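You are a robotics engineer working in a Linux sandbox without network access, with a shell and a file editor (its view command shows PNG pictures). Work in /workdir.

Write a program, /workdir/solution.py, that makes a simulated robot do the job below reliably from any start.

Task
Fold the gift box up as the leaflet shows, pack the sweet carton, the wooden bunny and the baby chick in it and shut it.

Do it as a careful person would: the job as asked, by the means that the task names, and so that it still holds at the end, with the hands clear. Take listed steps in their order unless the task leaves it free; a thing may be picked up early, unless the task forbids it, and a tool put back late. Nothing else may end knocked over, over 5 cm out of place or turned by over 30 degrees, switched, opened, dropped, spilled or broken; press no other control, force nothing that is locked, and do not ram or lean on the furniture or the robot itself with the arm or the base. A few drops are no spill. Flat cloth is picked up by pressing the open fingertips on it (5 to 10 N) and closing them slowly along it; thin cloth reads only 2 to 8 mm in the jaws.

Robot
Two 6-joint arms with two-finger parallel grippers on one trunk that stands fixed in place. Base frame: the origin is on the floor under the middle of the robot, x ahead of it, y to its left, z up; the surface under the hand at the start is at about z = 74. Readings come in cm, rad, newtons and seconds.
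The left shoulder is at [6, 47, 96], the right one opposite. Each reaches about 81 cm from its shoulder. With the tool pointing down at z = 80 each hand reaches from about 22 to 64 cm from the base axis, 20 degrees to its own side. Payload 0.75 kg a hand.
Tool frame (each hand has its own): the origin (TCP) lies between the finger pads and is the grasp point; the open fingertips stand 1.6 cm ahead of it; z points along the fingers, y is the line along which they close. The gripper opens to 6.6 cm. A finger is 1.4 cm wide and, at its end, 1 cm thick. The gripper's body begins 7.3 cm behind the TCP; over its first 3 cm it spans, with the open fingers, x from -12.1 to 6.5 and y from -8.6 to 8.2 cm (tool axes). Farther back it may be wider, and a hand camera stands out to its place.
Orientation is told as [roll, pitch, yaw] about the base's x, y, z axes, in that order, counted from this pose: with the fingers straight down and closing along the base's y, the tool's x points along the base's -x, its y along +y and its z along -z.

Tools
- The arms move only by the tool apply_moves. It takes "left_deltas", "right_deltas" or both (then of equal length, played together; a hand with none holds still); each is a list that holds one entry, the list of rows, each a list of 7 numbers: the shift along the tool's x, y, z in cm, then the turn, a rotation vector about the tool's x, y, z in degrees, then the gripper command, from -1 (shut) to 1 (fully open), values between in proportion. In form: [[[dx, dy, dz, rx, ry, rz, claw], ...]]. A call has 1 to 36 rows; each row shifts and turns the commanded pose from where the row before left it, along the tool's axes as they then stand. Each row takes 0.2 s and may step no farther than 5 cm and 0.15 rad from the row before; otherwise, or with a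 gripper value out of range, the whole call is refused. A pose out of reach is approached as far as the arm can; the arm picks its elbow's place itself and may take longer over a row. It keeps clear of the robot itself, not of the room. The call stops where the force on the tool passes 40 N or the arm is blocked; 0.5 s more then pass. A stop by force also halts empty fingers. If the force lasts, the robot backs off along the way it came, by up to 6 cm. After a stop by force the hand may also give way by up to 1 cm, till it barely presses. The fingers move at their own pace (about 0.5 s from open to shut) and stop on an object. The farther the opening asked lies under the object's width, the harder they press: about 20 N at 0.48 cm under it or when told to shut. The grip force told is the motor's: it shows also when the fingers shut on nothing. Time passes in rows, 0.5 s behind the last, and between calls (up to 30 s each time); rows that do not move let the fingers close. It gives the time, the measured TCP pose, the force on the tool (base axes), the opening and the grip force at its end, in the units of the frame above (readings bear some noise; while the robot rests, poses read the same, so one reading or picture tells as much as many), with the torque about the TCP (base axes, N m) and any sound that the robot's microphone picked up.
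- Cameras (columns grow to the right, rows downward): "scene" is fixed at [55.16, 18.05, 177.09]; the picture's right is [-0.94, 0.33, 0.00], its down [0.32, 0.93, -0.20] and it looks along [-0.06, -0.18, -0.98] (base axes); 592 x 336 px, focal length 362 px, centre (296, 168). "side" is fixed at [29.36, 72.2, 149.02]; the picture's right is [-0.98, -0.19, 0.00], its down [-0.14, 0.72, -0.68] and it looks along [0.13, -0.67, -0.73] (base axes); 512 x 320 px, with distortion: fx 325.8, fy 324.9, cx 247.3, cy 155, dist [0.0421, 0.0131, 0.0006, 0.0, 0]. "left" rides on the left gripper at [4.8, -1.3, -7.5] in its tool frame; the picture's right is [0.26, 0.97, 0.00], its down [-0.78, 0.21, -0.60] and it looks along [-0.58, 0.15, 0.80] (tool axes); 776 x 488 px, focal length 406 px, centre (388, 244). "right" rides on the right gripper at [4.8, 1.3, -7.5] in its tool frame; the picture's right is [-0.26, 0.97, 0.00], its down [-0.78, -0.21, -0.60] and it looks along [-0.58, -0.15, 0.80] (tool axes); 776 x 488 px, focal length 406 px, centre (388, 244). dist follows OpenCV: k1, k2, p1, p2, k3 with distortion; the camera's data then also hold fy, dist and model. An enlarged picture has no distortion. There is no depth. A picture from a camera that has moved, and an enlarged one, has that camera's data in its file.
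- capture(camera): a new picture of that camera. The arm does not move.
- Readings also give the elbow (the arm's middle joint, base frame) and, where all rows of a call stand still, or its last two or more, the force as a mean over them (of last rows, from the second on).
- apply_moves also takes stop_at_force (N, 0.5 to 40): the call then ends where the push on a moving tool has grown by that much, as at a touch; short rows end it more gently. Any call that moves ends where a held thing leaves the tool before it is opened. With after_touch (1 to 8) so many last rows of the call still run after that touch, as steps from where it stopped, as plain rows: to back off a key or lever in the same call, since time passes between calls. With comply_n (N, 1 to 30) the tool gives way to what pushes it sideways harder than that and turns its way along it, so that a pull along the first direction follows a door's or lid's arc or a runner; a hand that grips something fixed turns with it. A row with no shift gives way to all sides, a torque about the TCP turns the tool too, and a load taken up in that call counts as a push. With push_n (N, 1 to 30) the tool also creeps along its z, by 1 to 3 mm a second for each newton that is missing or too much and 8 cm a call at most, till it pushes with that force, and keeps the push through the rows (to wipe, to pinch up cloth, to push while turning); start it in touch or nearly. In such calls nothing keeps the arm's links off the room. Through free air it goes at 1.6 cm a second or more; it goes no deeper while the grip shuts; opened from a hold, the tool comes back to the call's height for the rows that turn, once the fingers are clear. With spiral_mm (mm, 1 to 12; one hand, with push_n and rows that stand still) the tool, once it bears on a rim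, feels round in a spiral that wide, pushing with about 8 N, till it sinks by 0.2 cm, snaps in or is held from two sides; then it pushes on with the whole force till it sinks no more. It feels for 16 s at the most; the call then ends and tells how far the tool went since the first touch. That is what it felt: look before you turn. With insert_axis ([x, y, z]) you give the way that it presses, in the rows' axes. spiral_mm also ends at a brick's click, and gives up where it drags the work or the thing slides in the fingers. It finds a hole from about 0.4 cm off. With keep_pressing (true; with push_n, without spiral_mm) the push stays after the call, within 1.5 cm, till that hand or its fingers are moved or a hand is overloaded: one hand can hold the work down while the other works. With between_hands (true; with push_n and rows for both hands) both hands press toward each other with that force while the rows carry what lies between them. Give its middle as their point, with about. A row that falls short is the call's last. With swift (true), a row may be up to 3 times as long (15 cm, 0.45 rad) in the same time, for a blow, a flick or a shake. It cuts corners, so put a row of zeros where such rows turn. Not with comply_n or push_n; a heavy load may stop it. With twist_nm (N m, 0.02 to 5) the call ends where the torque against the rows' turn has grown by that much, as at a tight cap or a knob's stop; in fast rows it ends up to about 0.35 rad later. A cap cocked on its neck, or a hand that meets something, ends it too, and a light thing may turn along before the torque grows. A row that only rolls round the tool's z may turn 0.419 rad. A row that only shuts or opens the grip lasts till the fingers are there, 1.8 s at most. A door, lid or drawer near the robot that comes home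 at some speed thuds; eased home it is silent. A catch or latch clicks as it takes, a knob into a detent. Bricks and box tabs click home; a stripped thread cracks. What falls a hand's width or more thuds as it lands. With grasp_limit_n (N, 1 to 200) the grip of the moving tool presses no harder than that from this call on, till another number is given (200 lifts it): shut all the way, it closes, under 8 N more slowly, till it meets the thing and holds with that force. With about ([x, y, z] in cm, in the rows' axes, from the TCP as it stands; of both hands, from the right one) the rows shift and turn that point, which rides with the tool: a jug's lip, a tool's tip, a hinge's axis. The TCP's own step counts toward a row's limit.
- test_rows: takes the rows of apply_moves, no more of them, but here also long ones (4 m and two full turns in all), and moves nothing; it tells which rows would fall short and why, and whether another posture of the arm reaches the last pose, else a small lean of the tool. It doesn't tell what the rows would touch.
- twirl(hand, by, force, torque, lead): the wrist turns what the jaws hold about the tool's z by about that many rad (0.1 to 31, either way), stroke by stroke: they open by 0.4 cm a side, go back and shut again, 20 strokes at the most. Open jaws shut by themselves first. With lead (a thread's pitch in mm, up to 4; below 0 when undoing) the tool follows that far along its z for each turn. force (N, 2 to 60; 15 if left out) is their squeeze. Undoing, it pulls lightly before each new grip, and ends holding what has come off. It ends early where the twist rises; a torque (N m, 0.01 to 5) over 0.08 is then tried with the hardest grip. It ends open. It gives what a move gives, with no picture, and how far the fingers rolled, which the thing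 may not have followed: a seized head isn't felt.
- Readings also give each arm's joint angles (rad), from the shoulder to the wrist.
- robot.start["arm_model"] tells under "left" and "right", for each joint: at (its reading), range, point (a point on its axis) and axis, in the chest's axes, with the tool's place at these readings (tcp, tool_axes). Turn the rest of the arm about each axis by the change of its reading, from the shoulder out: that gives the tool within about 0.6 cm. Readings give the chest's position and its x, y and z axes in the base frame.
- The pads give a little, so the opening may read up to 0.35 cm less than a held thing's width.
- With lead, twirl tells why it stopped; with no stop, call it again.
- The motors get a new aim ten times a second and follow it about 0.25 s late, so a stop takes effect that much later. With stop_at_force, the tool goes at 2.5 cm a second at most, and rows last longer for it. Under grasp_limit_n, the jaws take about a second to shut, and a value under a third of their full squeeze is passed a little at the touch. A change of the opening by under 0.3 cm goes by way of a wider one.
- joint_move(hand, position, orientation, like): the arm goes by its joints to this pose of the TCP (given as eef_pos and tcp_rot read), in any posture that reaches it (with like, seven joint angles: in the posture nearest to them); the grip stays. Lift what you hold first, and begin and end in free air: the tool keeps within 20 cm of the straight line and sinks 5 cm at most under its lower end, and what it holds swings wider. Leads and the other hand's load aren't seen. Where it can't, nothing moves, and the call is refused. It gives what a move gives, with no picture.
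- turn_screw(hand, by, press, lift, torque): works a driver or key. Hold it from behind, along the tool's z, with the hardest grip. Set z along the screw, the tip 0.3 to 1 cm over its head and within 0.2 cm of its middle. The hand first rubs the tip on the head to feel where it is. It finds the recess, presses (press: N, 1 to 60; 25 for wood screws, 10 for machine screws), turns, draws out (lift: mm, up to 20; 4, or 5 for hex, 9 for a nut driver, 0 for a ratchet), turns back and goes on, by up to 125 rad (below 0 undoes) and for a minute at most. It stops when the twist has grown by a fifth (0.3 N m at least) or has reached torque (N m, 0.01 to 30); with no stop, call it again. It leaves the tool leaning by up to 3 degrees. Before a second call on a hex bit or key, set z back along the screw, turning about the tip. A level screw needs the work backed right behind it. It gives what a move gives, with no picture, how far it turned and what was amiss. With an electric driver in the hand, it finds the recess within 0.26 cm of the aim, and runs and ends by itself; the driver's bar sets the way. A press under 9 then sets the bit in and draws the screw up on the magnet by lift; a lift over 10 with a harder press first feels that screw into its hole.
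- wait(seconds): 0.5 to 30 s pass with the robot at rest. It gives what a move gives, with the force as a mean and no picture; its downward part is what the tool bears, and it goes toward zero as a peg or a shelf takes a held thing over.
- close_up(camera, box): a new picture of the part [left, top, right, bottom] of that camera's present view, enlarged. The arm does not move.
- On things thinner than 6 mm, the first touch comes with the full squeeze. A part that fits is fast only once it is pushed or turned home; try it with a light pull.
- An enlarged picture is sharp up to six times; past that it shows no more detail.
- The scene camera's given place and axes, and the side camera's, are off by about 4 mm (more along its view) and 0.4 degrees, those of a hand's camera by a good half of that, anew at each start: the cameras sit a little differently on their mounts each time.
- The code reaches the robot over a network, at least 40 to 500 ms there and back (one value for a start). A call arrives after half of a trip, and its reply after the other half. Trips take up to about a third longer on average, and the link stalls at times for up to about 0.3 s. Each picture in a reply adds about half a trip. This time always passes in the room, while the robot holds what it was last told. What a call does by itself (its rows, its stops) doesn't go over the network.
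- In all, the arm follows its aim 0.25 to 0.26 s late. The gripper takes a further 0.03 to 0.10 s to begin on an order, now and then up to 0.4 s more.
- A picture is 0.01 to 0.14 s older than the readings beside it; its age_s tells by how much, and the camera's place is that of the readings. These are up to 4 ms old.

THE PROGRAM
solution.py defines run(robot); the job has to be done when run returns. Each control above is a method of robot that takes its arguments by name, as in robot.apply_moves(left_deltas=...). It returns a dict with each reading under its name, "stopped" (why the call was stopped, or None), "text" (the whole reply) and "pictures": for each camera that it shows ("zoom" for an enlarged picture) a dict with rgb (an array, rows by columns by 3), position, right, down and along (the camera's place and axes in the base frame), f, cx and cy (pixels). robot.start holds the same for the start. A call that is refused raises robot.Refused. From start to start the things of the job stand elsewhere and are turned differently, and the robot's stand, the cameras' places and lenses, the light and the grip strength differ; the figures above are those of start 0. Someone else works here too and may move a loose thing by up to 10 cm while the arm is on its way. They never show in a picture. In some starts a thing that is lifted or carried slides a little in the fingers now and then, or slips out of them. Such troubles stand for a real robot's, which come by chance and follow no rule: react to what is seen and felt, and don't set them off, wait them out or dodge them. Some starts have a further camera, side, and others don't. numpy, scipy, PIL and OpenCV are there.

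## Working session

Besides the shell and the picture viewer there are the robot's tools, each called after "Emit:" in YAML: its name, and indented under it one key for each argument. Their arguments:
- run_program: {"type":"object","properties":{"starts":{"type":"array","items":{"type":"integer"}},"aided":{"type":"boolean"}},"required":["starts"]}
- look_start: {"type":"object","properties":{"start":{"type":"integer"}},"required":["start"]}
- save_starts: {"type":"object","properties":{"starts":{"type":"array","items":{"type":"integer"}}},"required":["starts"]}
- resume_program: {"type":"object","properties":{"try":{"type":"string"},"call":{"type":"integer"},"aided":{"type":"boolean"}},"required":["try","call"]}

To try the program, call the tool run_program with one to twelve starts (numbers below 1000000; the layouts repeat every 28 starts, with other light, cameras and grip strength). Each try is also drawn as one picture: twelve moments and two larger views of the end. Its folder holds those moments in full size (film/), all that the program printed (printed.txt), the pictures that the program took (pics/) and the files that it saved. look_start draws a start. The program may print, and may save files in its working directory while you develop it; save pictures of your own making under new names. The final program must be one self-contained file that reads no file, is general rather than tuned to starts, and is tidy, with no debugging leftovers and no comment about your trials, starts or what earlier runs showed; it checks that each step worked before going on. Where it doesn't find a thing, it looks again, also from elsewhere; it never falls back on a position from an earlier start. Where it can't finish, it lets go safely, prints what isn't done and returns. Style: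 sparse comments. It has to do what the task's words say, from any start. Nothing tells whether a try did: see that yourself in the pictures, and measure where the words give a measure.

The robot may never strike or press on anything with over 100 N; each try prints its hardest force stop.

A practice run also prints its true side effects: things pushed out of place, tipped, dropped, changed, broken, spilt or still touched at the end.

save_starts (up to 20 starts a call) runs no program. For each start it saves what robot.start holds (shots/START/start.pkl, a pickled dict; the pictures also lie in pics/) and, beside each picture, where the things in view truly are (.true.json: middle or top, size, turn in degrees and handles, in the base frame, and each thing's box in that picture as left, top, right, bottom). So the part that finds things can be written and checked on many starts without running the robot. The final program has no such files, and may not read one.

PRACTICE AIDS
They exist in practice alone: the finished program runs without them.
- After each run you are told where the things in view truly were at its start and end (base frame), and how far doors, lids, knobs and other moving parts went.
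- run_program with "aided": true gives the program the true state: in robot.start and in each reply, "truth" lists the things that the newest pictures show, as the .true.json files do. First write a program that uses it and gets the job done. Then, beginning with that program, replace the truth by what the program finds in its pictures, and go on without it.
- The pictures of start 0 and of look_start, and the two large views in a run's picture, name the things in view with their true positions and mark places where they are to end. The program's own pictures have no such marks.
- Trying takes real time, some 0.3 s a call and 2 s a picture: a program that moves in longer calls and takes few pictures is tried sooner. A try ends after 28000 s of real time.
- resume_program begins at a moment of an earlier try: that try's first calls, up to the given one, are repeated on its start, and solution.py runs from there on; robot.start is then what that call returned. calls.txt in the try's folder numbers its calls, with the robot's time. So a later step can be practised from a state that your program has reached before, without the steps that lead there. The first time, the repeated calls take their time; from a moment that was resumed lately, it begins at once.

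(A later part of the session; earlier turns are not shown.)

View /workdir/v/a.png

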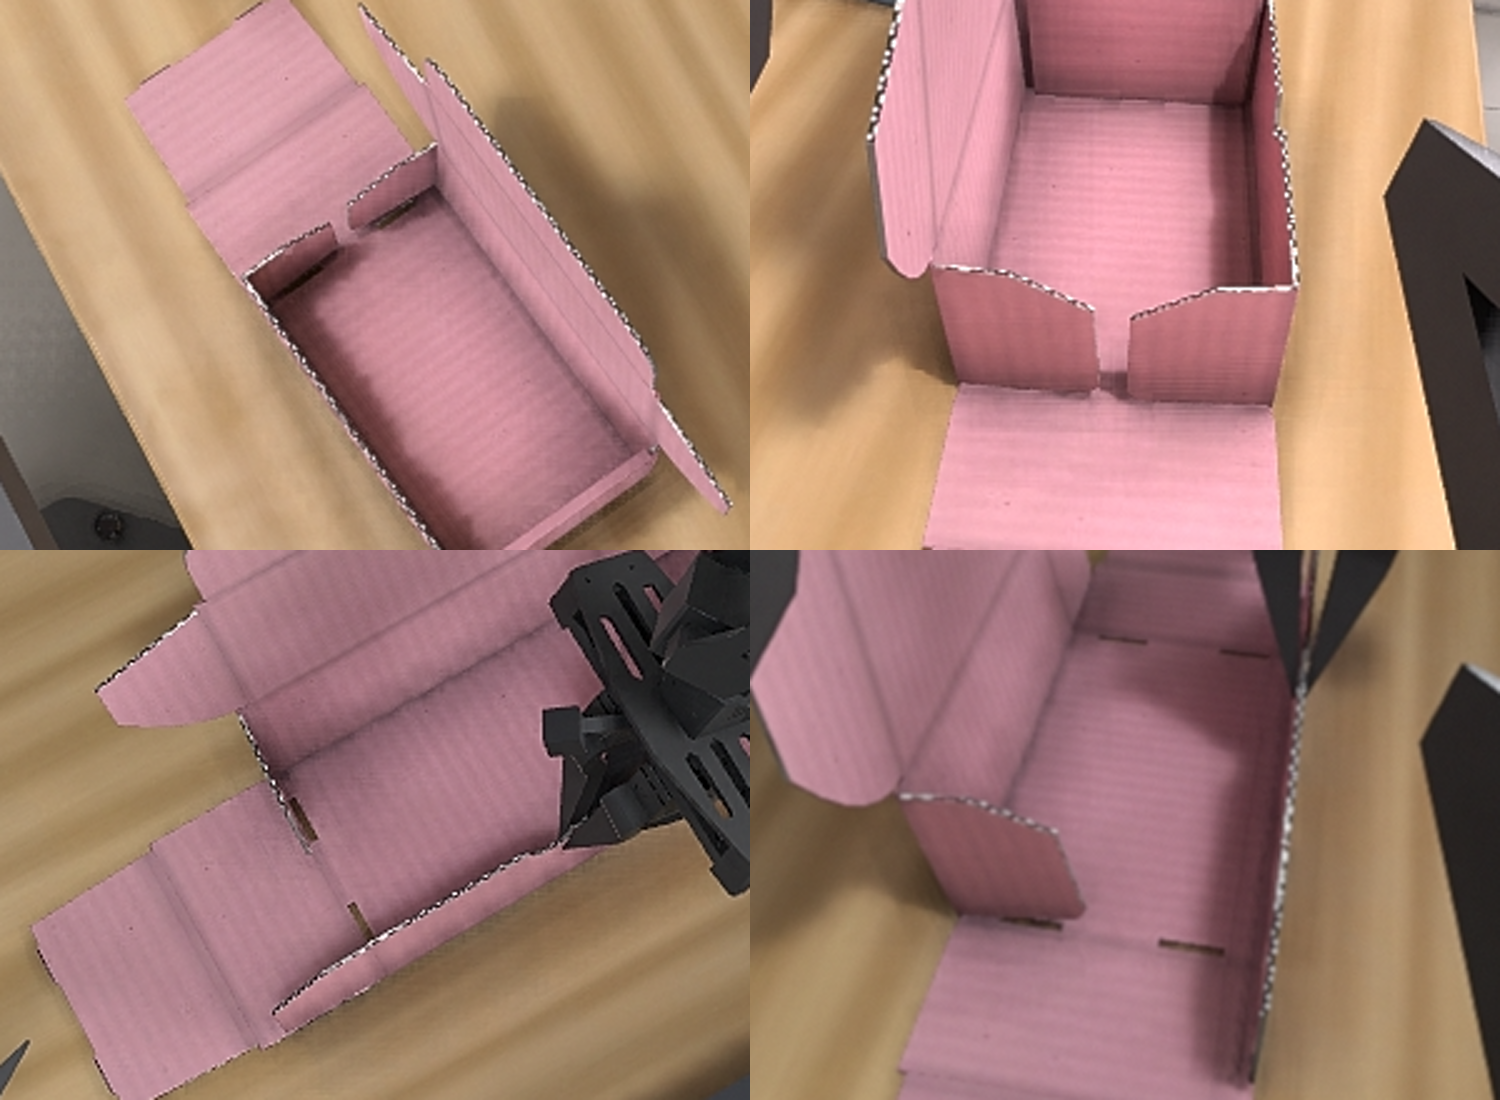

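```bash
cd /workdir && ls && wc -l m_*.py dev.py && cat m_core.py m_box.py
```

```text
__pycache__
cal1.pkl
dev.py
e1.py
ed.py
ex1.py
fake.py
g1.py
g2.py
g3.py
lay.py
lg
lib0.py
m_box.py
m_cal.py
m_core.py
m_job.py
m_motion.py
m_plan.py
m_room.py
m_task.py
m_vision.py
mk
off.py
old
pics
runs
sheet.py
shots
snap
solution.py
st.py
start0
t1.py
t2.py
t3.py
t_gift.py
t_survey.py
tune.py
v
vw.py
why.py
  144 m_box.py
  174 m_cal.py
  173 m_core.py
  195 m_job.py
  190 m_motion.py
  113 m_plan.py
   86 m_room.py
  492 m_task.py
  246 m_vision.py
  118 dev.py
 1931 total
import math
import re
from collections import Counter
from contextlib import suppress
from functools import cache, lru_cache

import cv2
import numpy as np
from scipy.ndimage import map_coordinates
from scipy.optimize import least_squares
from scipy.spatial.transform import Rotation

TABLE = 74.0
HANDS = ("left", "right")
TIP = 1.6  # fingertips ahead of the TCP
X, Y, Z = np.eye(3)
DOWN = np.diag([-1.0, 1.0, -1.0])
JOINTS = [0, 1, 3, 4, 5, 6]
LAG = np.array([4.8, 2.8, 8.8, 3.6, 2.3, 5.6]) / 1000  # joint friction, as the angle by which a joint trails
LAG_LOADED = np.array([0.0, 1.4, 0.0, 0.0, 0.0, 0.0]) / 1000  # this and the next two: rad for each N m
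GIVE = np.array([12.0, 3.5, 5.0, 40.0, 9.0, 40.0]) / 1000
SAG = np.array([0.0, 2.9, 2.0, 10.0, 8.0, 0.0]) / 1000


class Failed(Exception):
    """A step went wrong and may be tried again."""


class Stuck(Exception):
    """The job can't be finished."""


def unit(v):
    v = np.asarray(v, float)
    return v / np.linalg.norm(v, axis=-1, keepdims=True)


def rot(v):
    return cv2.Rodrigues(np.asarray(v, float))[0]


def turn(axis, degrees):
    return rot(np.asarray(axis, float) * np.radians(degrees))


def rotvec(R):
    return Rotation.from_matrix(R).as_rotvec()


def from_rpy(rpy):
    return Rotation.from_euler("xyz", rpy).as_matrix() @ DOWN


def cross(a, b):
    return np.array([a[1] * b[2] - a[2] * b[1], a[2] * b[0] - a[0] * b[2], a[0] * b[1] - a[1] * b[0]])


def tool_axes(along, closing):
    z = along / math.hypot(*along)
    x = cross(closing, z)
    x = x / math.hypot(*x)
    return np.array([x, cross(z, x), z]).T


class Arm:
    """Kinematics of one arm. True poses are those of the fingertips, with the joints' offsets added."""

    def __init__(self, name, start):
        m = start["arm_model"][name]
        chest = np.array([0.0, 0.0, round(start["chest position"][2], 1)])
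        self.name = name
        self.at = np.array(m["at"])[JOINTS]
        self.points = np.array(m["point"])[JOINTS] + chest
        self.axes = unit(np.array(m["axis"])[JOINTS])
        self.limits = np.array(m["range"])[JOINTS]
        self.R = Rotation.from_matrix(np.array(m["tool_axes"]).T).as_matrix()
        self.tip = np.array(m["tcp"]) + chest + TIP * self.R[:, 2]
        self.offset = np.zeros(6)
        self.measure()
        self.grip = 1.0
        self.read(start)
        self.reset()
        self.sent, self.lessons = (self.raw[0] + [0.15, 0.05, 0.9], DOWN), 0
        cam = start["pictures"][name]
        axes = self.raw[1].T @ np.column_stack([cam["right"], cam["down"], cam["along"]])
        self.told_mount = np.array([4.8, -1.3 if name == "left" else 1.3, -7.5 - TIP]), Rotation.from_matrix(axes).as_matrix()
        self.mount = self.told_mount

    def measure(self):
        tip, _, P, A = self.chain(np.zeros(6))
        self.shoulder, self.sense = P[1], np.sign(A[0, 2])
        self.upper, self.fore, self.hand = (np.linalg.norm(v) for v in (P[2] - P[1], P[4] - P[2], tip - P[4]))
        self.crook = math.atan2(*(P[2] - P[1])[::2])

    def read(self, r):
        n = self.name
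        R = from_rpy(r[n + "_tcp_rot"])
        self.raw = (np.array(r[n + "_eef_pos"]) + TIP * R[:, 2], R)
        self.q = self.ik(*self.raw, np.array(r[n + "_joint angles"])[JOINTS])[0]
        self.gap = r[n + "_finger_gap"]
        self.force = np.array(r[n + "_force"])

    def reset(self):
        self.sent = self.raw
        self.lead = np.zeros(6)
        self.q_goal = self.q.copy()
        self.push = np.zeros(3)

    def learn(self):
        """Corrects the reckoning of the commanded pose by where a move through free air has left the arm."""
        self.lessons += 1
        miss = self.pose[0] - self.goal[0]
        if np.linalg.norm(miss) > 0.9:
            self.sent = self.fk(self.q + self.lead - self.slack(self.q, np.zeros(3))[1])
        else:
            self.sent = (self.sent[0] + np.clip(miss, -0.5, 0.5) * max(1 / (self.lessons + 1), 0.15), self.sent[1])

    def slack(self, q, force):
        """How far each joint trails its command, and how far it gives way under the arm's weight and that force."""
        p, _, P, A = self.chain(q)
        masses = np.array([(P[1] + P[2]) / 2, (P[2] + P[4]) / 2, 0.6 * P[4] + 0.4 * p])
        borne = np.array([7.8, 6.9, 8.8]) * (np.arange(6)[:, None] <= [1, 2, 4])
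        lever = borne @ masses - borne.sum(1)[:, None] * P
        weight = (lever[:, 0] * A[:, 1] - lever[:, 1] * A[:, 0]) / 100
        return LAG + LAG_LOADED * np.abs(weight), SAG * weight - GIVE * (np.cross(A, p - P) @ force) / 100

    def chain(self, q):
        R, t, P, A = np.eye(3), np.zeros(3), np.empty((6, 3)), np.empty((6, 3))
        for i in range(6):
            P[i], A[i] = R @ self.points[i] + t, R @ self.axes[i]
            R = R @ rot(self.axes[i] * (q[i] - self.at[i]))
            t = P[i] - R @ self.points[i]
        return R @ self.tip + t, R @ self.R, P, A

    def fk(self, q):
        return self.chain(q)[:2]

    def ik(self, p, R, q):
        q = np.array(q, float)
        for _ in range(25):
            p0, R0, P, A = self.chain(q)
            e = np.r_[p - p0, 20 * cv2.Rodrigues(R @ R0.T)[0].ravel()]
            if np.abs(e).max() < 2e-3:
                break
            J = np.vstack([np.cross(A, p0 - P).T, 20 * A.T])
            d = J.T @ np.linalg.solve(J @ J.T + 0.05 * np.eye(6), e)
            q = np.clip(q + d * min(1.0, 0.4 / np.abs(d).max()), *self.limits.T)
        return q, np.abs(e).max()

    def posture(self, p, R):
        """Joint angles for this pose with the elbow up and the wrist bent down, how far it is out of reach, and the elbow."""
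        x, y, z = p - self.hand * R[:, 2] - self.shoulder
        r, heading, a, b = math.hypot(x, y), math.atan2(y, x), self.upper, self.fore
        bend = math.acos(min(max((r * r + z * z - a * a - b * b) / (2 * a * b), -1), 1))
        rise = math.atan2(r, z) - math.atan2(b * math.sin(bend), a + b * math.cos(bend))
        ch, sh, c, s = math.cos(heading), math.sin(heading), math.cos(rise + bend), math.sin(rise + bend)
        W = np.array([[ch * c, sh * c, -s], [-sh, ch, 0], [ch * s, sh * s, c]]) @ R
        q = np.array([self.sense * heading, rise - self.crook, bend + self.crook, self.sense * math.atan2(W[1, 2], W[0, 2]),
                      math.acos(min(W[2, 2], 1)), self.sense * math.atan2(W[2, 1], -W[2, 0])])
        elbow = self.shoulder + a * np.array([ch * math.sin(rise), sh * math.sin(rise), math.cos(rise)])
        return q, max(math.hypot(r, z) - a - b, 0), elbow

    @property
    def pose(self):
        return self.fk(self.q + self.offset)

    @property
    def goal(self):
        return self.fk(self.q_goal + self.offset)

    def camera(self, q=None):
        p, R = self.fk((self.q if q is None else q) + self.offset)
        return p + R @ self.mount[0], R @ self.mount[1]
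from m_core import *

# ---------------------------------------------------------------- the box
# Box frame: origin under the middle of the floor, x toward the lid, y to the left; z = 0 is the card's mid-plane.
CARD = 0.2
LONG, WIDE, HIGH = 9.07, 5.35, 6.0
LID_AT, TUCK_AT, EAR_AT, WING_AT, TOP_AT, INNER_AT = 11.35, 21.83, 8.85, 8.27, 15.07, 15.57


def mirrored(half):
    return half + [(x, -y) for x, y in half[::-1]]


def box_panels():
    """name: (parent, point on the crease, its axis, outline in the flat blank)"""
    panels = {
        "floor": (None, (0, 0), Z, mirrored([(WIDE, LONG), (-WIDE, LONG)])),
        "front": ("floor", (-WIDE, 0), Y, mirrored([(-10.24, 0.2), (-10.55, 0.8), (-11.33, 1.1), (-11.33, EAR_AT), (-WIDE, EAR_AT)])),
        "back": ("floor", (WIDE, 0), -Y, mirrored([(LID_AT, EAR_AT), (WIDE, EAR_AT)])),
        "lid": ("back", (LID_AT, 0), -Y, mirrored([(TUCK_AT, WING_AT), (LID_AT, WING_AT)])),
        "tuck": ("lid", (TUCK_AT, 0), -Y, mirrored([(27.26, 5.62), (27.1, 6.48), (26.62, 7.18), (25.92, 7.66), (25.06, 7.84), (TUCK_AT, 7.84)])),
    }
    ear = [(11.17, EAR_AT), (11.0, 11.32), (9.57, 13.78), (5.97, 13.78), (5.58, 13.42), (5.58, EAR_AT)]
    wing = [(21.34, WING_AT), (19.49, 13.44), (15.94, 13.44), (14.63, 12.55), (13.51, 11.65), (12.62, 10.76), (12.03, 9.87), (11.7, 9.0), (11.58, WING_AT)]
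    sides = [
        ("front ear", "front", EAR_AT, [(-x, y) for x, y in ear]),
        ("back ear", "back", EAR_AT, ear),
        ("wing", "lid", WING_AT, wing),
        ("outer", "floor", LONG, [(5.44, LONG), (5.44, TOP_AT), (-5.44, TOP_AT), (-5.44, LONG)]),
        ("top", "outer", TOP_AT, [(5.1, TOP_AT), (5.1, INNER_AT), (-5.1, INNER_AT), (-5.1, TOP_AT)]),
        ("inner", "top", INNER_AT, [(5.1, INNER_AT), (4.85, 21.38), (3.9, 21.38), (3.7, 21.58), (1.95, 21.58), (1.75, 21.38), (-1.75, 21.38),
                                    (-1.95, 21.58), (-3.7, 21.58), (-3.9, 21.38), (-4.85, 21.38), (-5.1, INNER_AT)]),
    ]
    for side, s in zip(HANDS, (1, -1)):
        for name, parent, at, outline in sides:
            parent = parent if parent in panels else f"{side} {parent}"
            panels[f"{side} {name}"] = (parent, (0, s * at), s * X, [(x, s * y) for x, y in outline])
    return panels


PANELS = box_panels()
NAMES = list(PANELS)
INDEX = {name: i for i, name in enumerate(NAMES)}
GRID = 20  # cells a cm in the map of the flat blank


def flat_map():
    labels = np.full((44 * GRID, 48 * GRID), -1, np.int32)
    for i, (_, _, _, outline) in enumerate(PANELS.values()):
        corners = ((np.array(outline) + [14, 24]) * GRID - 0.5)[:, ::-1]
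        cv2.fillPoly(labels, [np.round(corners * 16).astype(np.int32)], i, shift=4)
    return labels


LABELS = flat_map()


def label_at(x, y):
    i = np.clip(((x + 14) * GRID).astype(int), 0, LABELS.shape[0] - 1)
    j = np.clip(((y + 24) * GRID).astype(int), 0, LABELS.shape[1] - 1)
    return LABELS[i, j]


def edge_samples(step=0.45):
    """Points along the panels' edges: panel, place, direction and outward normal, in the flat blank."""
    out = []
    for i, (_, _, _, outline) in enumerate(PANELS.values()):
        poly = np.c_[outline, np.zeros(len(outline))]
        sign = np.sign(np.cross(poly, np.roll(poly, -1, 0))[:, 2].sum())
        for a, b in zip(poly, np.roll(poly, -1, 0)):
            length = np.linalg.norm(b - a)
            n = int((length - 0.4) / step)
            for s in 0.2 + (np.arange(n) + 0.5) / max(n, 1) * (length - 0.4):
                t = (b - a) / length
                out.append((i, a + s * t, t, sign * np.cross(t, Z)))
    return [np.array(column) for column in zip(*out)]


EDGE_PANEL, EDGE_AT, EDGE_ALONG, EDGE_OUT = edge_samples()


class Box:
    """state: x, y, yaw, then the fold of each crease; angles in degrees."""

    def __init__(self, state):
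        self.state = np.array(state, float)
        n = len(NAMES)
        self.R, self.t = np.empty((n, 3, 3)), np.empty((n, 3))
        self.R[0], self.t[0] = turn(Z, state[2]), [state[0], state[1], TABLE + CARD / 2]
        for i in range(1, n):
            parent, at, axis, _ = PANELS[NAMES[i]]
            k, at = INDEX[parent], np.array([*at, 0.0])
            self.R[i] = self.R[k] @ turn(axis, state[2 + i])
            self.t[i] = self.t[k] + (self.R[k] - self.R[i]) @ at

    def __getitem__(self, name):
        return self.state[2 + INDEX[name]]

    def over(self, side):
        """How far a side's inner wall is rolled over its outer wall."""
        return self[f"{side} top"] + self[f"{side} inner"]

    def placed(self, place):
        return Box(np.r_[place, self.state[3:]])

    def folded(self, folds):
        state = self.state.copy()
        for name, angle in folds.items():
            state[2 + INDEX[name]] = angle
        return box_of(tuple(state))

    def point(self, p, panel="floor"):
        i = INDEX[panel]
        return np.asarray(p, float) @ self.R[i].T + self.t[i]

    def vector(self, v, panel="floor"):
        return np.asarray(v, float) @ self.R[INDEX[panel]].T

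    def local(self, p, panel="floor"):
        i = INDEX[panel]
        return (np.asarray(p, float) - self.t[i]) @ self.R[i]

    def edges(self, k, lift):
        R = self.R[EDGE_PANEL[k]]
        return np.einsum("nij,nj->ni", R, EDGE_AT[k]) + R[:, :, 2] * lift[:, None] + self.t[EDGE_PANEL[k]]

    def cast(self, origin, rays, panels=None):
        """The first panel that each ray meets (-1 for none) and how far along the ray it lies."""
        label, depth = np.full(len(rays), -1), np.full(len(rays), np.inf)
        for i in range(len(NAMES)) if panels is None else panels:
            o, d = (origin - self.t[i]) @ self.R[i], rays @ self.R[i]
            s = np.clip(-o[2] / (d[:, 2] + 1e-12), -1e4, 1e4)
            hit = (label_at(o[0] + s * d[:, 0], o[1] + s * d[:, 1]) == i) & (s > 0) & (s < depth)
            label[hit], depth[hit] = i, s[hit]
        return label, depth


@lru_cache(500)
def box_of(state):
    return Box(state)


def flat_box(x, y, yaw):
    return Box(np.r_[x, y, yaw, np.zeros(len(NAMES) - 1)])
```

```bash
cd /workdir && cat m_vision.py m_cal.py
```

```text
from m_box import *

# ---------------------------------------------------------------- pictures


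def sample(image, uv, outside=0.0):
    return map_coordinates(image, [uv[..., 1] - 0.5, uv[..., 0] - 0.5], order=1, cval=outside)


class View:
    def __init__(self, picture, pose=None):
        self.rgb = picture["rgb"]
        self.f, self.centre = picture["f"], np.array([picture["cx"], picture["cy"]])
        self.size = np.array(self.rgb.shape[1::-1])
        self.p, self.R = pose or told_pose(picture)
        smooth = cv2.GaussianBlur(self.rgb.astype(np.float32), (0, 0), 0.8)
        r, g, b = np.moveaxis(smooth, 2, 0)
        self.smooth = smooth
        self.magenta = r + b - 2 * g
        self.light = np.log(g + 8)
        lr, lb = np.log((r + 6) / (g + 6)), np.log((b + 6) / (g + 6))
        self.pink = ((lr + lb > 0.17) & (lr > 0.1) & (r > 45)).astype(np.float32)
        self.wood = ((lb < -0.13) & (lr + lb < 0.1) & (r > 50)).astype(np.float32)
        self.blue = ((lb - lr > 0.2) & (lb > 0.03) & (b > 60)).astype(np.float32)
        self.pale = ((np.abs(lr) < 0.13) & (np.abs(lb) < 0.13) & (g > 100)).astype(np.float32)
        self.lr, self.lb = lr, lb

    def project(self, P, pose=None):
        p, R = pose or (self.p, self.R)
        d = (np.asarray(P, float) - p) @ R
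        return self.centre + self.f * d[..., :2] / np.maximum(d[..., 2:], 0.1)

    def rays(self, uv):
        d = (np.asarray(uv, float) - self.centre) / self.f
        return np.concatenate([d, np.ones_like(d[..., :1])], -1) @ self.R.T

    def on_level(self, uv, z):
        d = self.rays(uv)
        return self.p + d * (z - self.p[2]) / d[..., 2:]


def told_pose(picture):
    axes = np.column_stack([picture["right"], picture["down"], picture["along"]])
    return np.array(picture["position"], float), Rotation.from_matrix(axes).as_matrix()


def shifted(pose, d):
    return pose[0] + d[:3], rot(d[3:]) @ pose[1]


def find_blank(view):
    """Matches the flat blank's shape to the pink on the table. Gives the box and the share of it that is seen."""
    cells = 2
    gx, gy = np.meshgrid(np.arange(-20, 100, 1 / cells), np.arange(-70, 80, 1 / cells), indexing="ij")
    uv = view.project(np.dstack([gx, gy, np.full(gx.shape, TABLE + CARD)]))
    pink, wood = sample(view.pink, uv), sample(view.wood, uv)
    tx, ty = np.meshgrid(*[np.arange(-30 * cells, 30 * cells + 1) / cells] * 2, indexing="ij")
    best = (-np.inf,)
    for yaw in range(-180, 180, 3):
        c, s = np.cos(np.radians(yaw)), np.sin(np.radians(yaw))
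        shape = (label_at(c * tx + s * ty, c * ty - s * tx) >= 0).astype(np.float32)
        score = cv2.matchTemplate(pink - wood, shape, cv2.TM_CCORR) / shape.sum()
        i, j = np.unravel_index(score.argmax(), score.shape)
        if score[i, j] > best[0]:
            best = (score[i, j], gx[i, j] + 30, gy[i, j] + 30, yaw)
    return flat_box(*best[1:]), best[0]


def seen_edges(view, box):
    """The box's edge points in sight: index, side of the card, pixel, outward normal, what lies beyond."""
    k = np.arange(len(EDGE_AT))
    R = box.R[EDGE_PANEL]
    P = box.edges(k, np.zeros(len(k)))
    along, out = np.einsum("nij,nj->ni", R, EDGE_ALONG), np.einsum("nij,nj->ni", R, EDGE_OUT)
    u = view.project(P)
    t = view.project(P + 0.01 * along) - u
    n = unit(np.c_[t[:, 1], -t[:, 0]] + 1e-12)
    n *= np.where(((view.project(P + 0.01 * out) - u) * n).sum(1) < 0, -1, 1)[:, None]
    lift = CARD / 2 * np.sign(((view.project(P + 0.01 * R[:, :, 2]) - u) * n).sum(1))
    depth = (P - view.p) @ view.R[:, 2]
    reach = (0.3 * view.f / np.maximum(depth, 1))[:, None]
    first = box.cast(view.p, view.rays(u - 0.3 * reach * n))[1]
    inside = box.cast(view.p, view.rays(u - reach * n))[0]
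    beyond = box.cast(view.p, view.rays(u + reach * n))[0]
    ok = (depth > 3) & (first > depth - 0.5) & (inside >= 0) & (u > 4).all(1) & (u < view.size - 4).all(1)
    ok &= np.linalg.norm(t, axis=1) > 0.3 * 0.01 * view.f / np.maximum(depth, 1)
    k, lift = k[ok], lift[ok]
    return k, lift, view.project(box.edges(k, lift)), n[ok], beyond[ok]


def nearest_step(strength, t, reach):
    """Where along each line the strongest step lies, near ones preferred."""
    j = (strength * np.exp(-0.5 * (t / reach) ** 2)).argmax(1)
    w = np.where(np.abs(np.arange(len(t)) - j[:, None]) <= 2, np.maximum(strength, 0) ** 2, 0)
    return w @ t / (w.sum(1) + 1e-9), strength[np.arange(len(j)), j] > 0


def outline_points(view, u, n, reach, beyond):
    t = np.arange(-reach - 3, reach + 3.01, 0.5)
    line = u[:, None] + n[:, None] * t[:, None]
    pink, other, m = sample(view.pink, line), sample(beyond, line), sample(view.magenta, line)
    strength = np.where((pink[:, :-12] > 0.9) & (other[:, 12:] > 0.9), m[:, 4:-8] - m[:, 8:-4], 0)
    d, ok = nearest_step(strength, t[6:-6], reach)
    return u + n * d[:, None], ok


def locate_camera(view, box, search):
    """Fits the camera's pose to the flat blank. Gives the pose and its covariance, or None."""
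    told = (view.p, view.R)
    d = np.zeros(6)
    flat = np.flatnonzero(label_at(*(EDGE_AT + 0.9 * EDGE_OUT).T[:2]) < 0)
    if search:
        score = cv2.GaussianBlur(view.pink - view.wood, (0, 0), 4)
        inner, outer = (box.point(EDGE_AT[flat[::2]] + s * EDGE_OUT[flat[::2]]) for s in (-0.9, 0.9))
        shifts = np.stack(np.meshgrid(*[np.arange(-search, search + 1, 5)] * 2), -1).reshape(-1, 1, 2)
        best = -np.inf
        for roll in np.radians(np.arange(-10, 11, 2.5)):
            for ahead in (-2, 0, 2):
                trial = np.r_[ahead * view.R[:, 2], roll * view.R[:, 2]]
                pose = shifted(told, trial)
                s = (sample(score, view.project(inner, pose) + shifts) - sample(score, view.project(outer, pose) + shifts)).sum(1)
                if s.max() > best:
                    best, (du, dv) = s.max(), shifts[s.argmax(), 0] / view.f
                    d = trial + np.r_[0, 0, 0, dv * view.R[:, 0] - du * view.R[:, 1]]
    for reach in (20, 16, 12, 8, 5, 3, 3):
        view.p, view.R = shifted(told, d)
        k, lift, u, n, _ = seen_edges(view, box)
        target, ok = outline_points(view, u, n, reach, view.wood)
        ok &= np.isin(k, flat)
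        if ok.sum() < 40:
            return None
        P, target, n = box.edges(k[ok], lift[ok]), target[ok], n[ok]
        fit = least_squares(lambda d: np.r_[((view.project(P, shifted(told, d)) - target) * n).sum(1), 0.1 * d[:3]],
                            d, loss="cauchy", f_scale=max(0.5, reach / 6))
        d = fit.x
    if np.median(np.abs(fit.fun)) > 0.5 or np.percentile(np.abs(fit.fun), 85) > 1.2:
        return None
    view.p, view.R = shifted(told, d)
    return (view.p, view.R), 0.4 ** 2 * np.linalg.inv(fit.jac.T @ fit.jac)


# ---------------------------------------------------------------- the table and the things on it
CELL = 0.5
TABLE_X, TABLE_Y = np.meshgrid(np.arange(10, 85, CELL), np.arange(-55, 55, CELL), indexing="ij")


def blobs(mask, close):
    mask = cv2.morphologyEx(mask.astype(np.uint8), cv2.MORPH_CLOSE, np.ones((close, close), np.uint8))
    return sorted(cv2.findContours(mask, cv2.RETR_EXTERNAL, cv2.CHAIN_APPROX_SIMPLE)[0], key=cv2.contourArea, reverse=True)


def hull(mask, area):
    """The cells within the convex hull of all patches of at least that many square cm."""
    mask = cv2.morphologyEx(mask.astype(np.uint8), cv2.MORPH_OPEN, np.ones((2, 2), np.uint8))
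    patches = [outline for outline in blobs(mask, 3) if cv2.contourArea(outline) * CELL ** 2 > area]
    return cv2.fillPoly(0 * mask, [cv2.convexHull(np.concatenate(patches))] if patches else [], 1) > 0


def survey(view):
    """How far each cell of the table is from its edge, the tray and the leaflet, and points on these two."""
    uv = view.project(np.dstack([TABLE_X, TABLE_Y, np.full(TABLE_X.shape, TABLE + 0.4)]))
    table = hull(sample(view.wood + view.pink, uv) > 0.5, 250)
    tray = hull((sample(view.blue, uv) > 0.5) & table, 15)
    paper = hull((sample(view.pale, uv) > 0.5) & table & ~tray & (TABLE_X > 48), 60)
    beyond = np.cumsum(paper, 0) > 0
    foot = (np.cumsum(beyond, 0) == 1) & (np.arange(TABLE_Y.shape[1]) % 4 == 0)
    rim = tray & (np.indices(tray.shape) % 3 == 0).all(0)
    points = [np.c_[TABLE_X[m] + 0.45 * z, TABLE_Y[m], np.tile([TABLE + z, m is rim], (m.sum(), 1))] for m, z in [(rim, 1)] + [(foot, z) for z in range(0, 28, 3)]]
    free = (table & ~tray & ~beyond).astype(np.uint8)
    return cv2.distanceTransform(free, cv2.DIST_L2, 5) * CELL, np.concatenate(points).astype(np.float32)


def prism(outline, height):
    return np.array([(x, y, z) for x, y in outline for z in (0, height)], float)


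def disc(x, radius):
    return [(x + radius * np.cos(a), radius * np.sin(a)) for a in np.arange(16) * np.pi / 8]


def ball(x, z, radius, half):
    return np.array([(*p, z + half * np.sin(a)) for a in np.linspace(-1.5, 1.5, 7) for p in disc(x, radius * np.cos(a))])


# each gift as convex parts, with the origin under the point where it is gripped and its width along y
GIFTS = {
    "carton": [prism(mirrored([(3, 2), (-3, 2)]), 2.2)],
    "bunny": [prism(disc(-0.4, 1.7), 1.8), prism(disc(2.1, 1.15), 1.8), prism(mirrored([(2.6, 0.9), (4.3, 1.0), (4.8, 0.55)]), 1.8)],
    "chick": [ball(0, 1.3, 1.7, 1.3), ball(0.65, 2.45, 1.05, 1.05)],
}


class Gift:
    def __init__(self, name, foot, heading):
        self.name, self.foot, self.heading = name, np.array(foot, float), heading
        self.parts = [part @ turn(Z, heading).T + foot for part in GIFTS[name]]
        self.width = 2 * float(GIFTS[name][0][:, 1].max())

    def cloud(self):
        points = np.concatenate([np.r_[part[::3], (part[::3] + part.mean(0)) / 2] if len(part) > 12 else np.linspace(part, np.roll(part, 2, 0), 4).reshape(-1, 3)
                                 for part in self.parts])
        return np.c_[points, np.zeros(len(points))].astype(np.float32)

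    def shadow(self, view, corner, shape):
        mask = np.zeros(shape, np.uint8)
        for part in self.parts:
            cv2.fillConvexPoly(mask, cv2.convexHull(np.round((view.project(part) - corner - 0.5) * 8).astype(np.int32)), 1, shift=3)
        return mask


def middle_of(mask):
    m = cv2.moments(mask, True)
    return np.array([m["m10"], m["m01"]]) / max(m["m00"], 1) + 0.5


def find_gift(view, name, level):
    """The gift whose outline best matches a patch of its colour, or None. level(p) is the height of what it would stand on there."""
    lr, lb, green = view.lr, view.lb, view.smooth[..., 1]
    colour = {"carton": (lr < -0.15) & (lr + lb < -0.35) & (green > 40),
              "bunny": (lr > -0.09) & (lb > -0.16) & (lr + lb < 0.16) & (green > 95),
              "chick": (lb < -0.58) & (lr > -0.08) & (green > 50)}[name]
    best, half = (0.62, None), np.concatenate(GIFTS[name]).mean(0)[2]
    for outline in blobs(cv2.morphologyEx(colour.astype(np.uint8), cv2.MORPH_OPEN, np.ones((2, 2), np.uint8)), 3)[:40]:
        u, v, w, h = cv2.boundingRect(outline)
        spot = view.on_level([u + w / 2, v + h / 2], TABLE + half)
        z, scale = level(spot), view.f / np.linalg.norm(spot - view.p)
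        if z is None or not (2.5 < max(w, h) / scale < 12 and cv2.contourArea(outline) > 5 * scale ** 2):
            continue
        corner, shape = np.array([u - w // 2, v - h // 2]), (2 * h, 2 * w)
        patch = cv2.fillPoly(np.zeros(shape, np.uint8), [outline - corner], 1)
        target = view.on_level(corner + middle_of(patch), z + half)

        def match(heading):
            gift = Gift(name, target - half * Z, heading)
            for _ in range(2):
                gift = Gift(name, gift.foot + target - view.on_level(corner + middle_of(gift.shadow(view, corner, shape)), z + half), heading)
            mask = gift.shadow(view, corner, shape)
            return (mask & patch).sum() / (mask | patch).sum(), gift
        found = max(map(match, range(0, 360, 15)), key=lambda m: m[0])
        found = max(map(match, found[1].heading + np.arange(-9, 10, 1.5)), key=lambda m: m[0])
        beak = np.argwhere((lr > 0.45) & (lb < -0.6))[:, ::-1] + 0.5 if name == "chick" else []
        beak = [d for d in view.on_level(beak, z + 2.45) - found[1].foot if 1.2 < math.hypot(*d[:2]) < 2.6] if len(beak) else []
        if len(beak) > 2:
            found = found[0], match(np.degrees(math.atan2(*np.median(beak, 0)[1::-1])))[1]
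        best = max(best, found, key=lambda m: m[0])
    return best[1]
from m_motion import *

# ---------------------------------------------------------------- calibration
VIEWPOINTS = [(45, -10, 0, 33), (10, -15, 25, 33), (45, 10, 15, 30), (85, 5, -10, 33), (110, -15, -25, 33), (60, -25, -25, 30), (30, -20, -15, 36), (0, 5, 30, 30)]
VIEWPOINTS += [(yaw, lean, roll, 35) for lean in (10, 0, 20) for yaw in (60, 30, 90, 5, 115) for roll in (0, 25, -25, 45, -45)]


def pose_error(a, b):
    return np.r_[a[0] - b[0], cv2.Rodrigues(a[1] @ b[1].T)[0].ravel()]


def adjust(arms, scene, box, sightings):
    """Fits the joints' offsets, the cameras' mounts and the blank's place to camera poses seen in the blank's frame.

    A sighting is (camera, joint readings, pose, covariance). Gives the scene camera's pose and the blank."""
    noise = np.diag([0.03] * 3 + [0.001] * 3) ** 2
    whiten = [np.linalg.inv(np.linalg.cholesky(s[3] + noise)) for s in sightings]
    spread = np.r_[np.tile([0.02, 0.02, 0.03, 0.06, 0.06, 0.06], 2), np.tile([0.15] * 3 + [0.004] * 3, 2), [0.5] * 3, [0.007] * 3, 5, 5, 10]

    def parts(x):
        x = x * spread
        mounts = {h: shifted(arms[h].told_mount, d) for h, d in zip(HANDS, x[12:24].reshape(2, 6))}
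        return dict(zip(HANDS, x[:12].reshape(2, 6))), mounts, shifted(scene, x[24:30]), box.state[:3] + x[30:]

    def residuals(x):
        offsets, mounts, fixed, (bx, by, yaw) = parts(x)
        back, out = turn(Z, box.state[2] - yaw), []
        for (name, q, seen, _), W in zip(sightings, whiten):
            p, R = fixed
            if name in arms:
                p, R = arms[name].fk(q + offsets[name])
                p, R = p + R @ mounts[name][0], R @ mounts[name][1]
            out.append(W @ pose_error((back @ (p - [bx, by, 0]) + [*box.state[:2], 0], back @ R), seen))
        return np.r_[np.concatenate(out), x]

    fit = least_squares(residuals, np.zeros(len(spread)))
    offsets, mounts, fixed, place = parts(least_squares(residuals, fit.x, loss="soft_l1", f_scale=2.0).x)
    for h, arm in arms.items():
        arm.offset, arm.mount = offsets[h], mounts[h]
    return fixed, flat_box(*place)


class Eyes(Motion):
    def __init__(self, robot):
        super().__init__(robot)
        self.lens = View(robot.start["pictures"]["scene"])
        self.scene = self.lens.p, self.lens.R
        self.free, self.room, self.gifts = None, self.things, {}
        self.parked = {}

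    def picture(self, h):
        return View(self.call("capture", camera=h)["pictures"][h], self.arms[h].camera())

    def zoom(self, points):
        """An enlarged picture of the scene camera that holds these points."""
        size, uv = self.lens.size, self.lens.project(points, self.scene)
        lo, hi = uv.min(0) - 6, uv.max(0) + 6
        span = size * np.clip(((hi - lo) / size).max(), 1 / 6, 1)
        lo = np.clip((lo + hi - span) / 2, 0, size - span)
        return View(self.call("close_up", camera="scene", box=[int(round(v)) for v in (*lo, *(lo + span))])["pictures"]["zoom"], self.scene)

    def overview(self):
        return self.zoom([(x, y, TABLE) for x in (16, 74) for y in (-48, 46)])

    def travel(self, h, *pose, **args):
        self.parked.pop(h, None)
        super().travel(h, *pose, **args)

    def rest(self, h):
        """Takes a hand out of the way and out of the scene camera's view of the table."""
        if self.parked.get(h) != "rest":
            self.travel(h, np.array([24, SIDE[h] * 54, 100.0]), turn(Z, -SIDE[h] * 20) @ DOWN)
            self.parked[h] = "rest"

    def watch(self, h):
        """Takes a hand aside, with its camera on the box."""
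        if self.parked.get(h) != "watch":
            arm, middle = self.arms[h], np.array([*self.box.state[:2], TABLE + 4])
            eye = middle + [max(-5, 26 - middle[0]), SIDE[h] * 30, 24]
            along = unit(middle + 2 * X - eye)
            right = unit(cross(along, Z))
            R = turn(right, -7) @ np.array([right, cross(along, right), along]).T @ arm.mount[1].T
            self.travel(h, eye - R @ arm.mount[0], R, 1)
            self.parked[h] = "watch"

    def viewpoint(self, h, yaw, lean, roll, distance):
        """A pose from which the hand's camera looks at the blank's middle."""
        arm, s = self.arms[h], SIDE[h]
        R = turn(Z, -s * yaw) @ turn(Y, -lean) @ turn(X, -s * roll) @ DOWN
        aim = R @ arm.mount[1] @ unit([0, -0.15, 1])
        p = self.box.point([5, 0, 0]) - distance * aim - R @ arm.mount[0]
        return p + Z * max(0, TABLE + 12 - p[2]), R

    def sightings(self, h):
        arm, tried, found = self.arms[h], [], []
        for spec in VIEWPOINTS:
            p, R = self.viewpoint(h, *spec)
            q, miss, elbow = arm.posture(p, R)
            new = all(np.linalg.norm(q - other) > 0.45 for other in tried)
            if len(found) < 8 and len(tried) < 12 and new and ease(arm, q, miss) > 0 and clearance(arm, p, R, 1, self.things, elbow) > 3:
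                tried.append(q)
                self.travel(h, p, R, 1)
                if seen := locate_camera(self.picture(h), self.box, 100):
                    found.append((h, arm.q.copy(), *seen))
        self.rest(h)
        return found

    def calibrate(self):
        """Finds the blank and learns from it where the hands and cameras truly are."""
        for h in HANDS:
            self.rest(h)
        for _ in range(4):
            view = self.overview()
            self.free, self.room = survey(view)
            self.things = self.room
            self.box, share = find_blank(view)
            if share < 0.6:
                continue
            before = locate_camera(self.zoom(self.box.point(EDGE_AT)), self.box, 20)
            found = [self.sightings(h) for h in HANDS]
            after = locate_camera(self.zoom(self.box.point(EDGE_AT)), self.box, 20)
            if before and after and min(map(len, found)) > 2 and np.linalg.norm(before[0][0] - after[0][0]) < 1.5:
                self.scene, self.box = adjust(self.arms, self.scene, self.box, [("scene", None, *before), ("scene", None, *after), *found[0], *found[1]])
                self.free, self.room = survey(self.overview())
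                self.find_gifts()
                return
        raise Stuck("the flat box is not to be seen")

    def inside(self, gift):
        x, y, _ = self.box.local(gift.foot)
        return abs(x) < WIDE and abs(y) < LONG

    def level(self, p):
        """The height of what a thing at p stands on, or None off the table."""
        i, j = np.round((p[:2] - [TABLE_X[0, 0], TABLE_Y[0, 0]]) / CELL).astype(int)
        if (np.abs(self.box.local(p)[:2]) < [WIDE, LONG]).all():
            return TABLE + CARD
        if np.hypot(*(self.room[self.room[:, 3] > 0, :2] - p[:2]).T).min(initial=9) < 1.2:
            return TABLE + 0.4
        return TABLE if 0 <= i < len(self.free) and 0 <= j < len(self.free[0]) and self.free[i, j] > 0 else None

    def around(self, p, reach):
        return self.zoom([p + [x, y, 0] for x in (-reach, reach) for y in (-reach, reach)])

    def note(self, gifts, but=None):
        self.gifts.update(gifts)
        self.things = np.concatenate([self.room] + [gift.cloud() for name, gift in self.gifts.items() if name != but and not self.inside(gift)])

    def find_gifts(self, names=GIFTS):
        """Looks for gifts where they were, on the tray and then all over the table. Gives the ones that it has found."""
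        tray = self.room[self.room[:, 3] > 0, :3]
        areas = [(self.gifts[name].foot, 7) for name in names if name in self.gifts] + [(tray.mean(0), 12)] * bool(len(tray))
        areas += [(self.box.point([0, 0, 0]), 10)] + [(np.array([x, y, TABLE]), 14) for y in (-32, -7, 18) for x in (30, 54)]
        found = {}
        for area in areas:
            view = self.around(*area)
            found |= {name: gift for name in names if name not in found and (gift := find_gift(view, name, self.level))}
            if len(found) == len(names):
                break
        self.note(found)
        return found

    def aim(self, h, gift):
        """How far beside its reckoned place the hand's camera sees a gift that it is about to grip."""
        seen = find_gift(self.picture(h), gift.name, self.level)
        turned = seen and gift.name != "chick" and abs((seen.heading - gift.heading + 90) % 180 - 90) > 12
        if not seen or turned or np.linalg.norm(seen.foot - gift.foot) > 1.8:
            self.note({gift.name: seen or gift})
            raise Failed(f"the {gift.name} has moved")
        return seen.foot - gift.foot

    def views(self):
        corners = self.box.edges(np.arange(len(EDGE_AT)), np.zeros(len(EDGE_AT)))
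        return [self.zoom(np.r_[corners + [3, 3, 0], corners - [3, 3, 0], corners + 3 * Z])] + [self.picture(h) for h in HANDS if self.parked.get(h) == "watch"]
```

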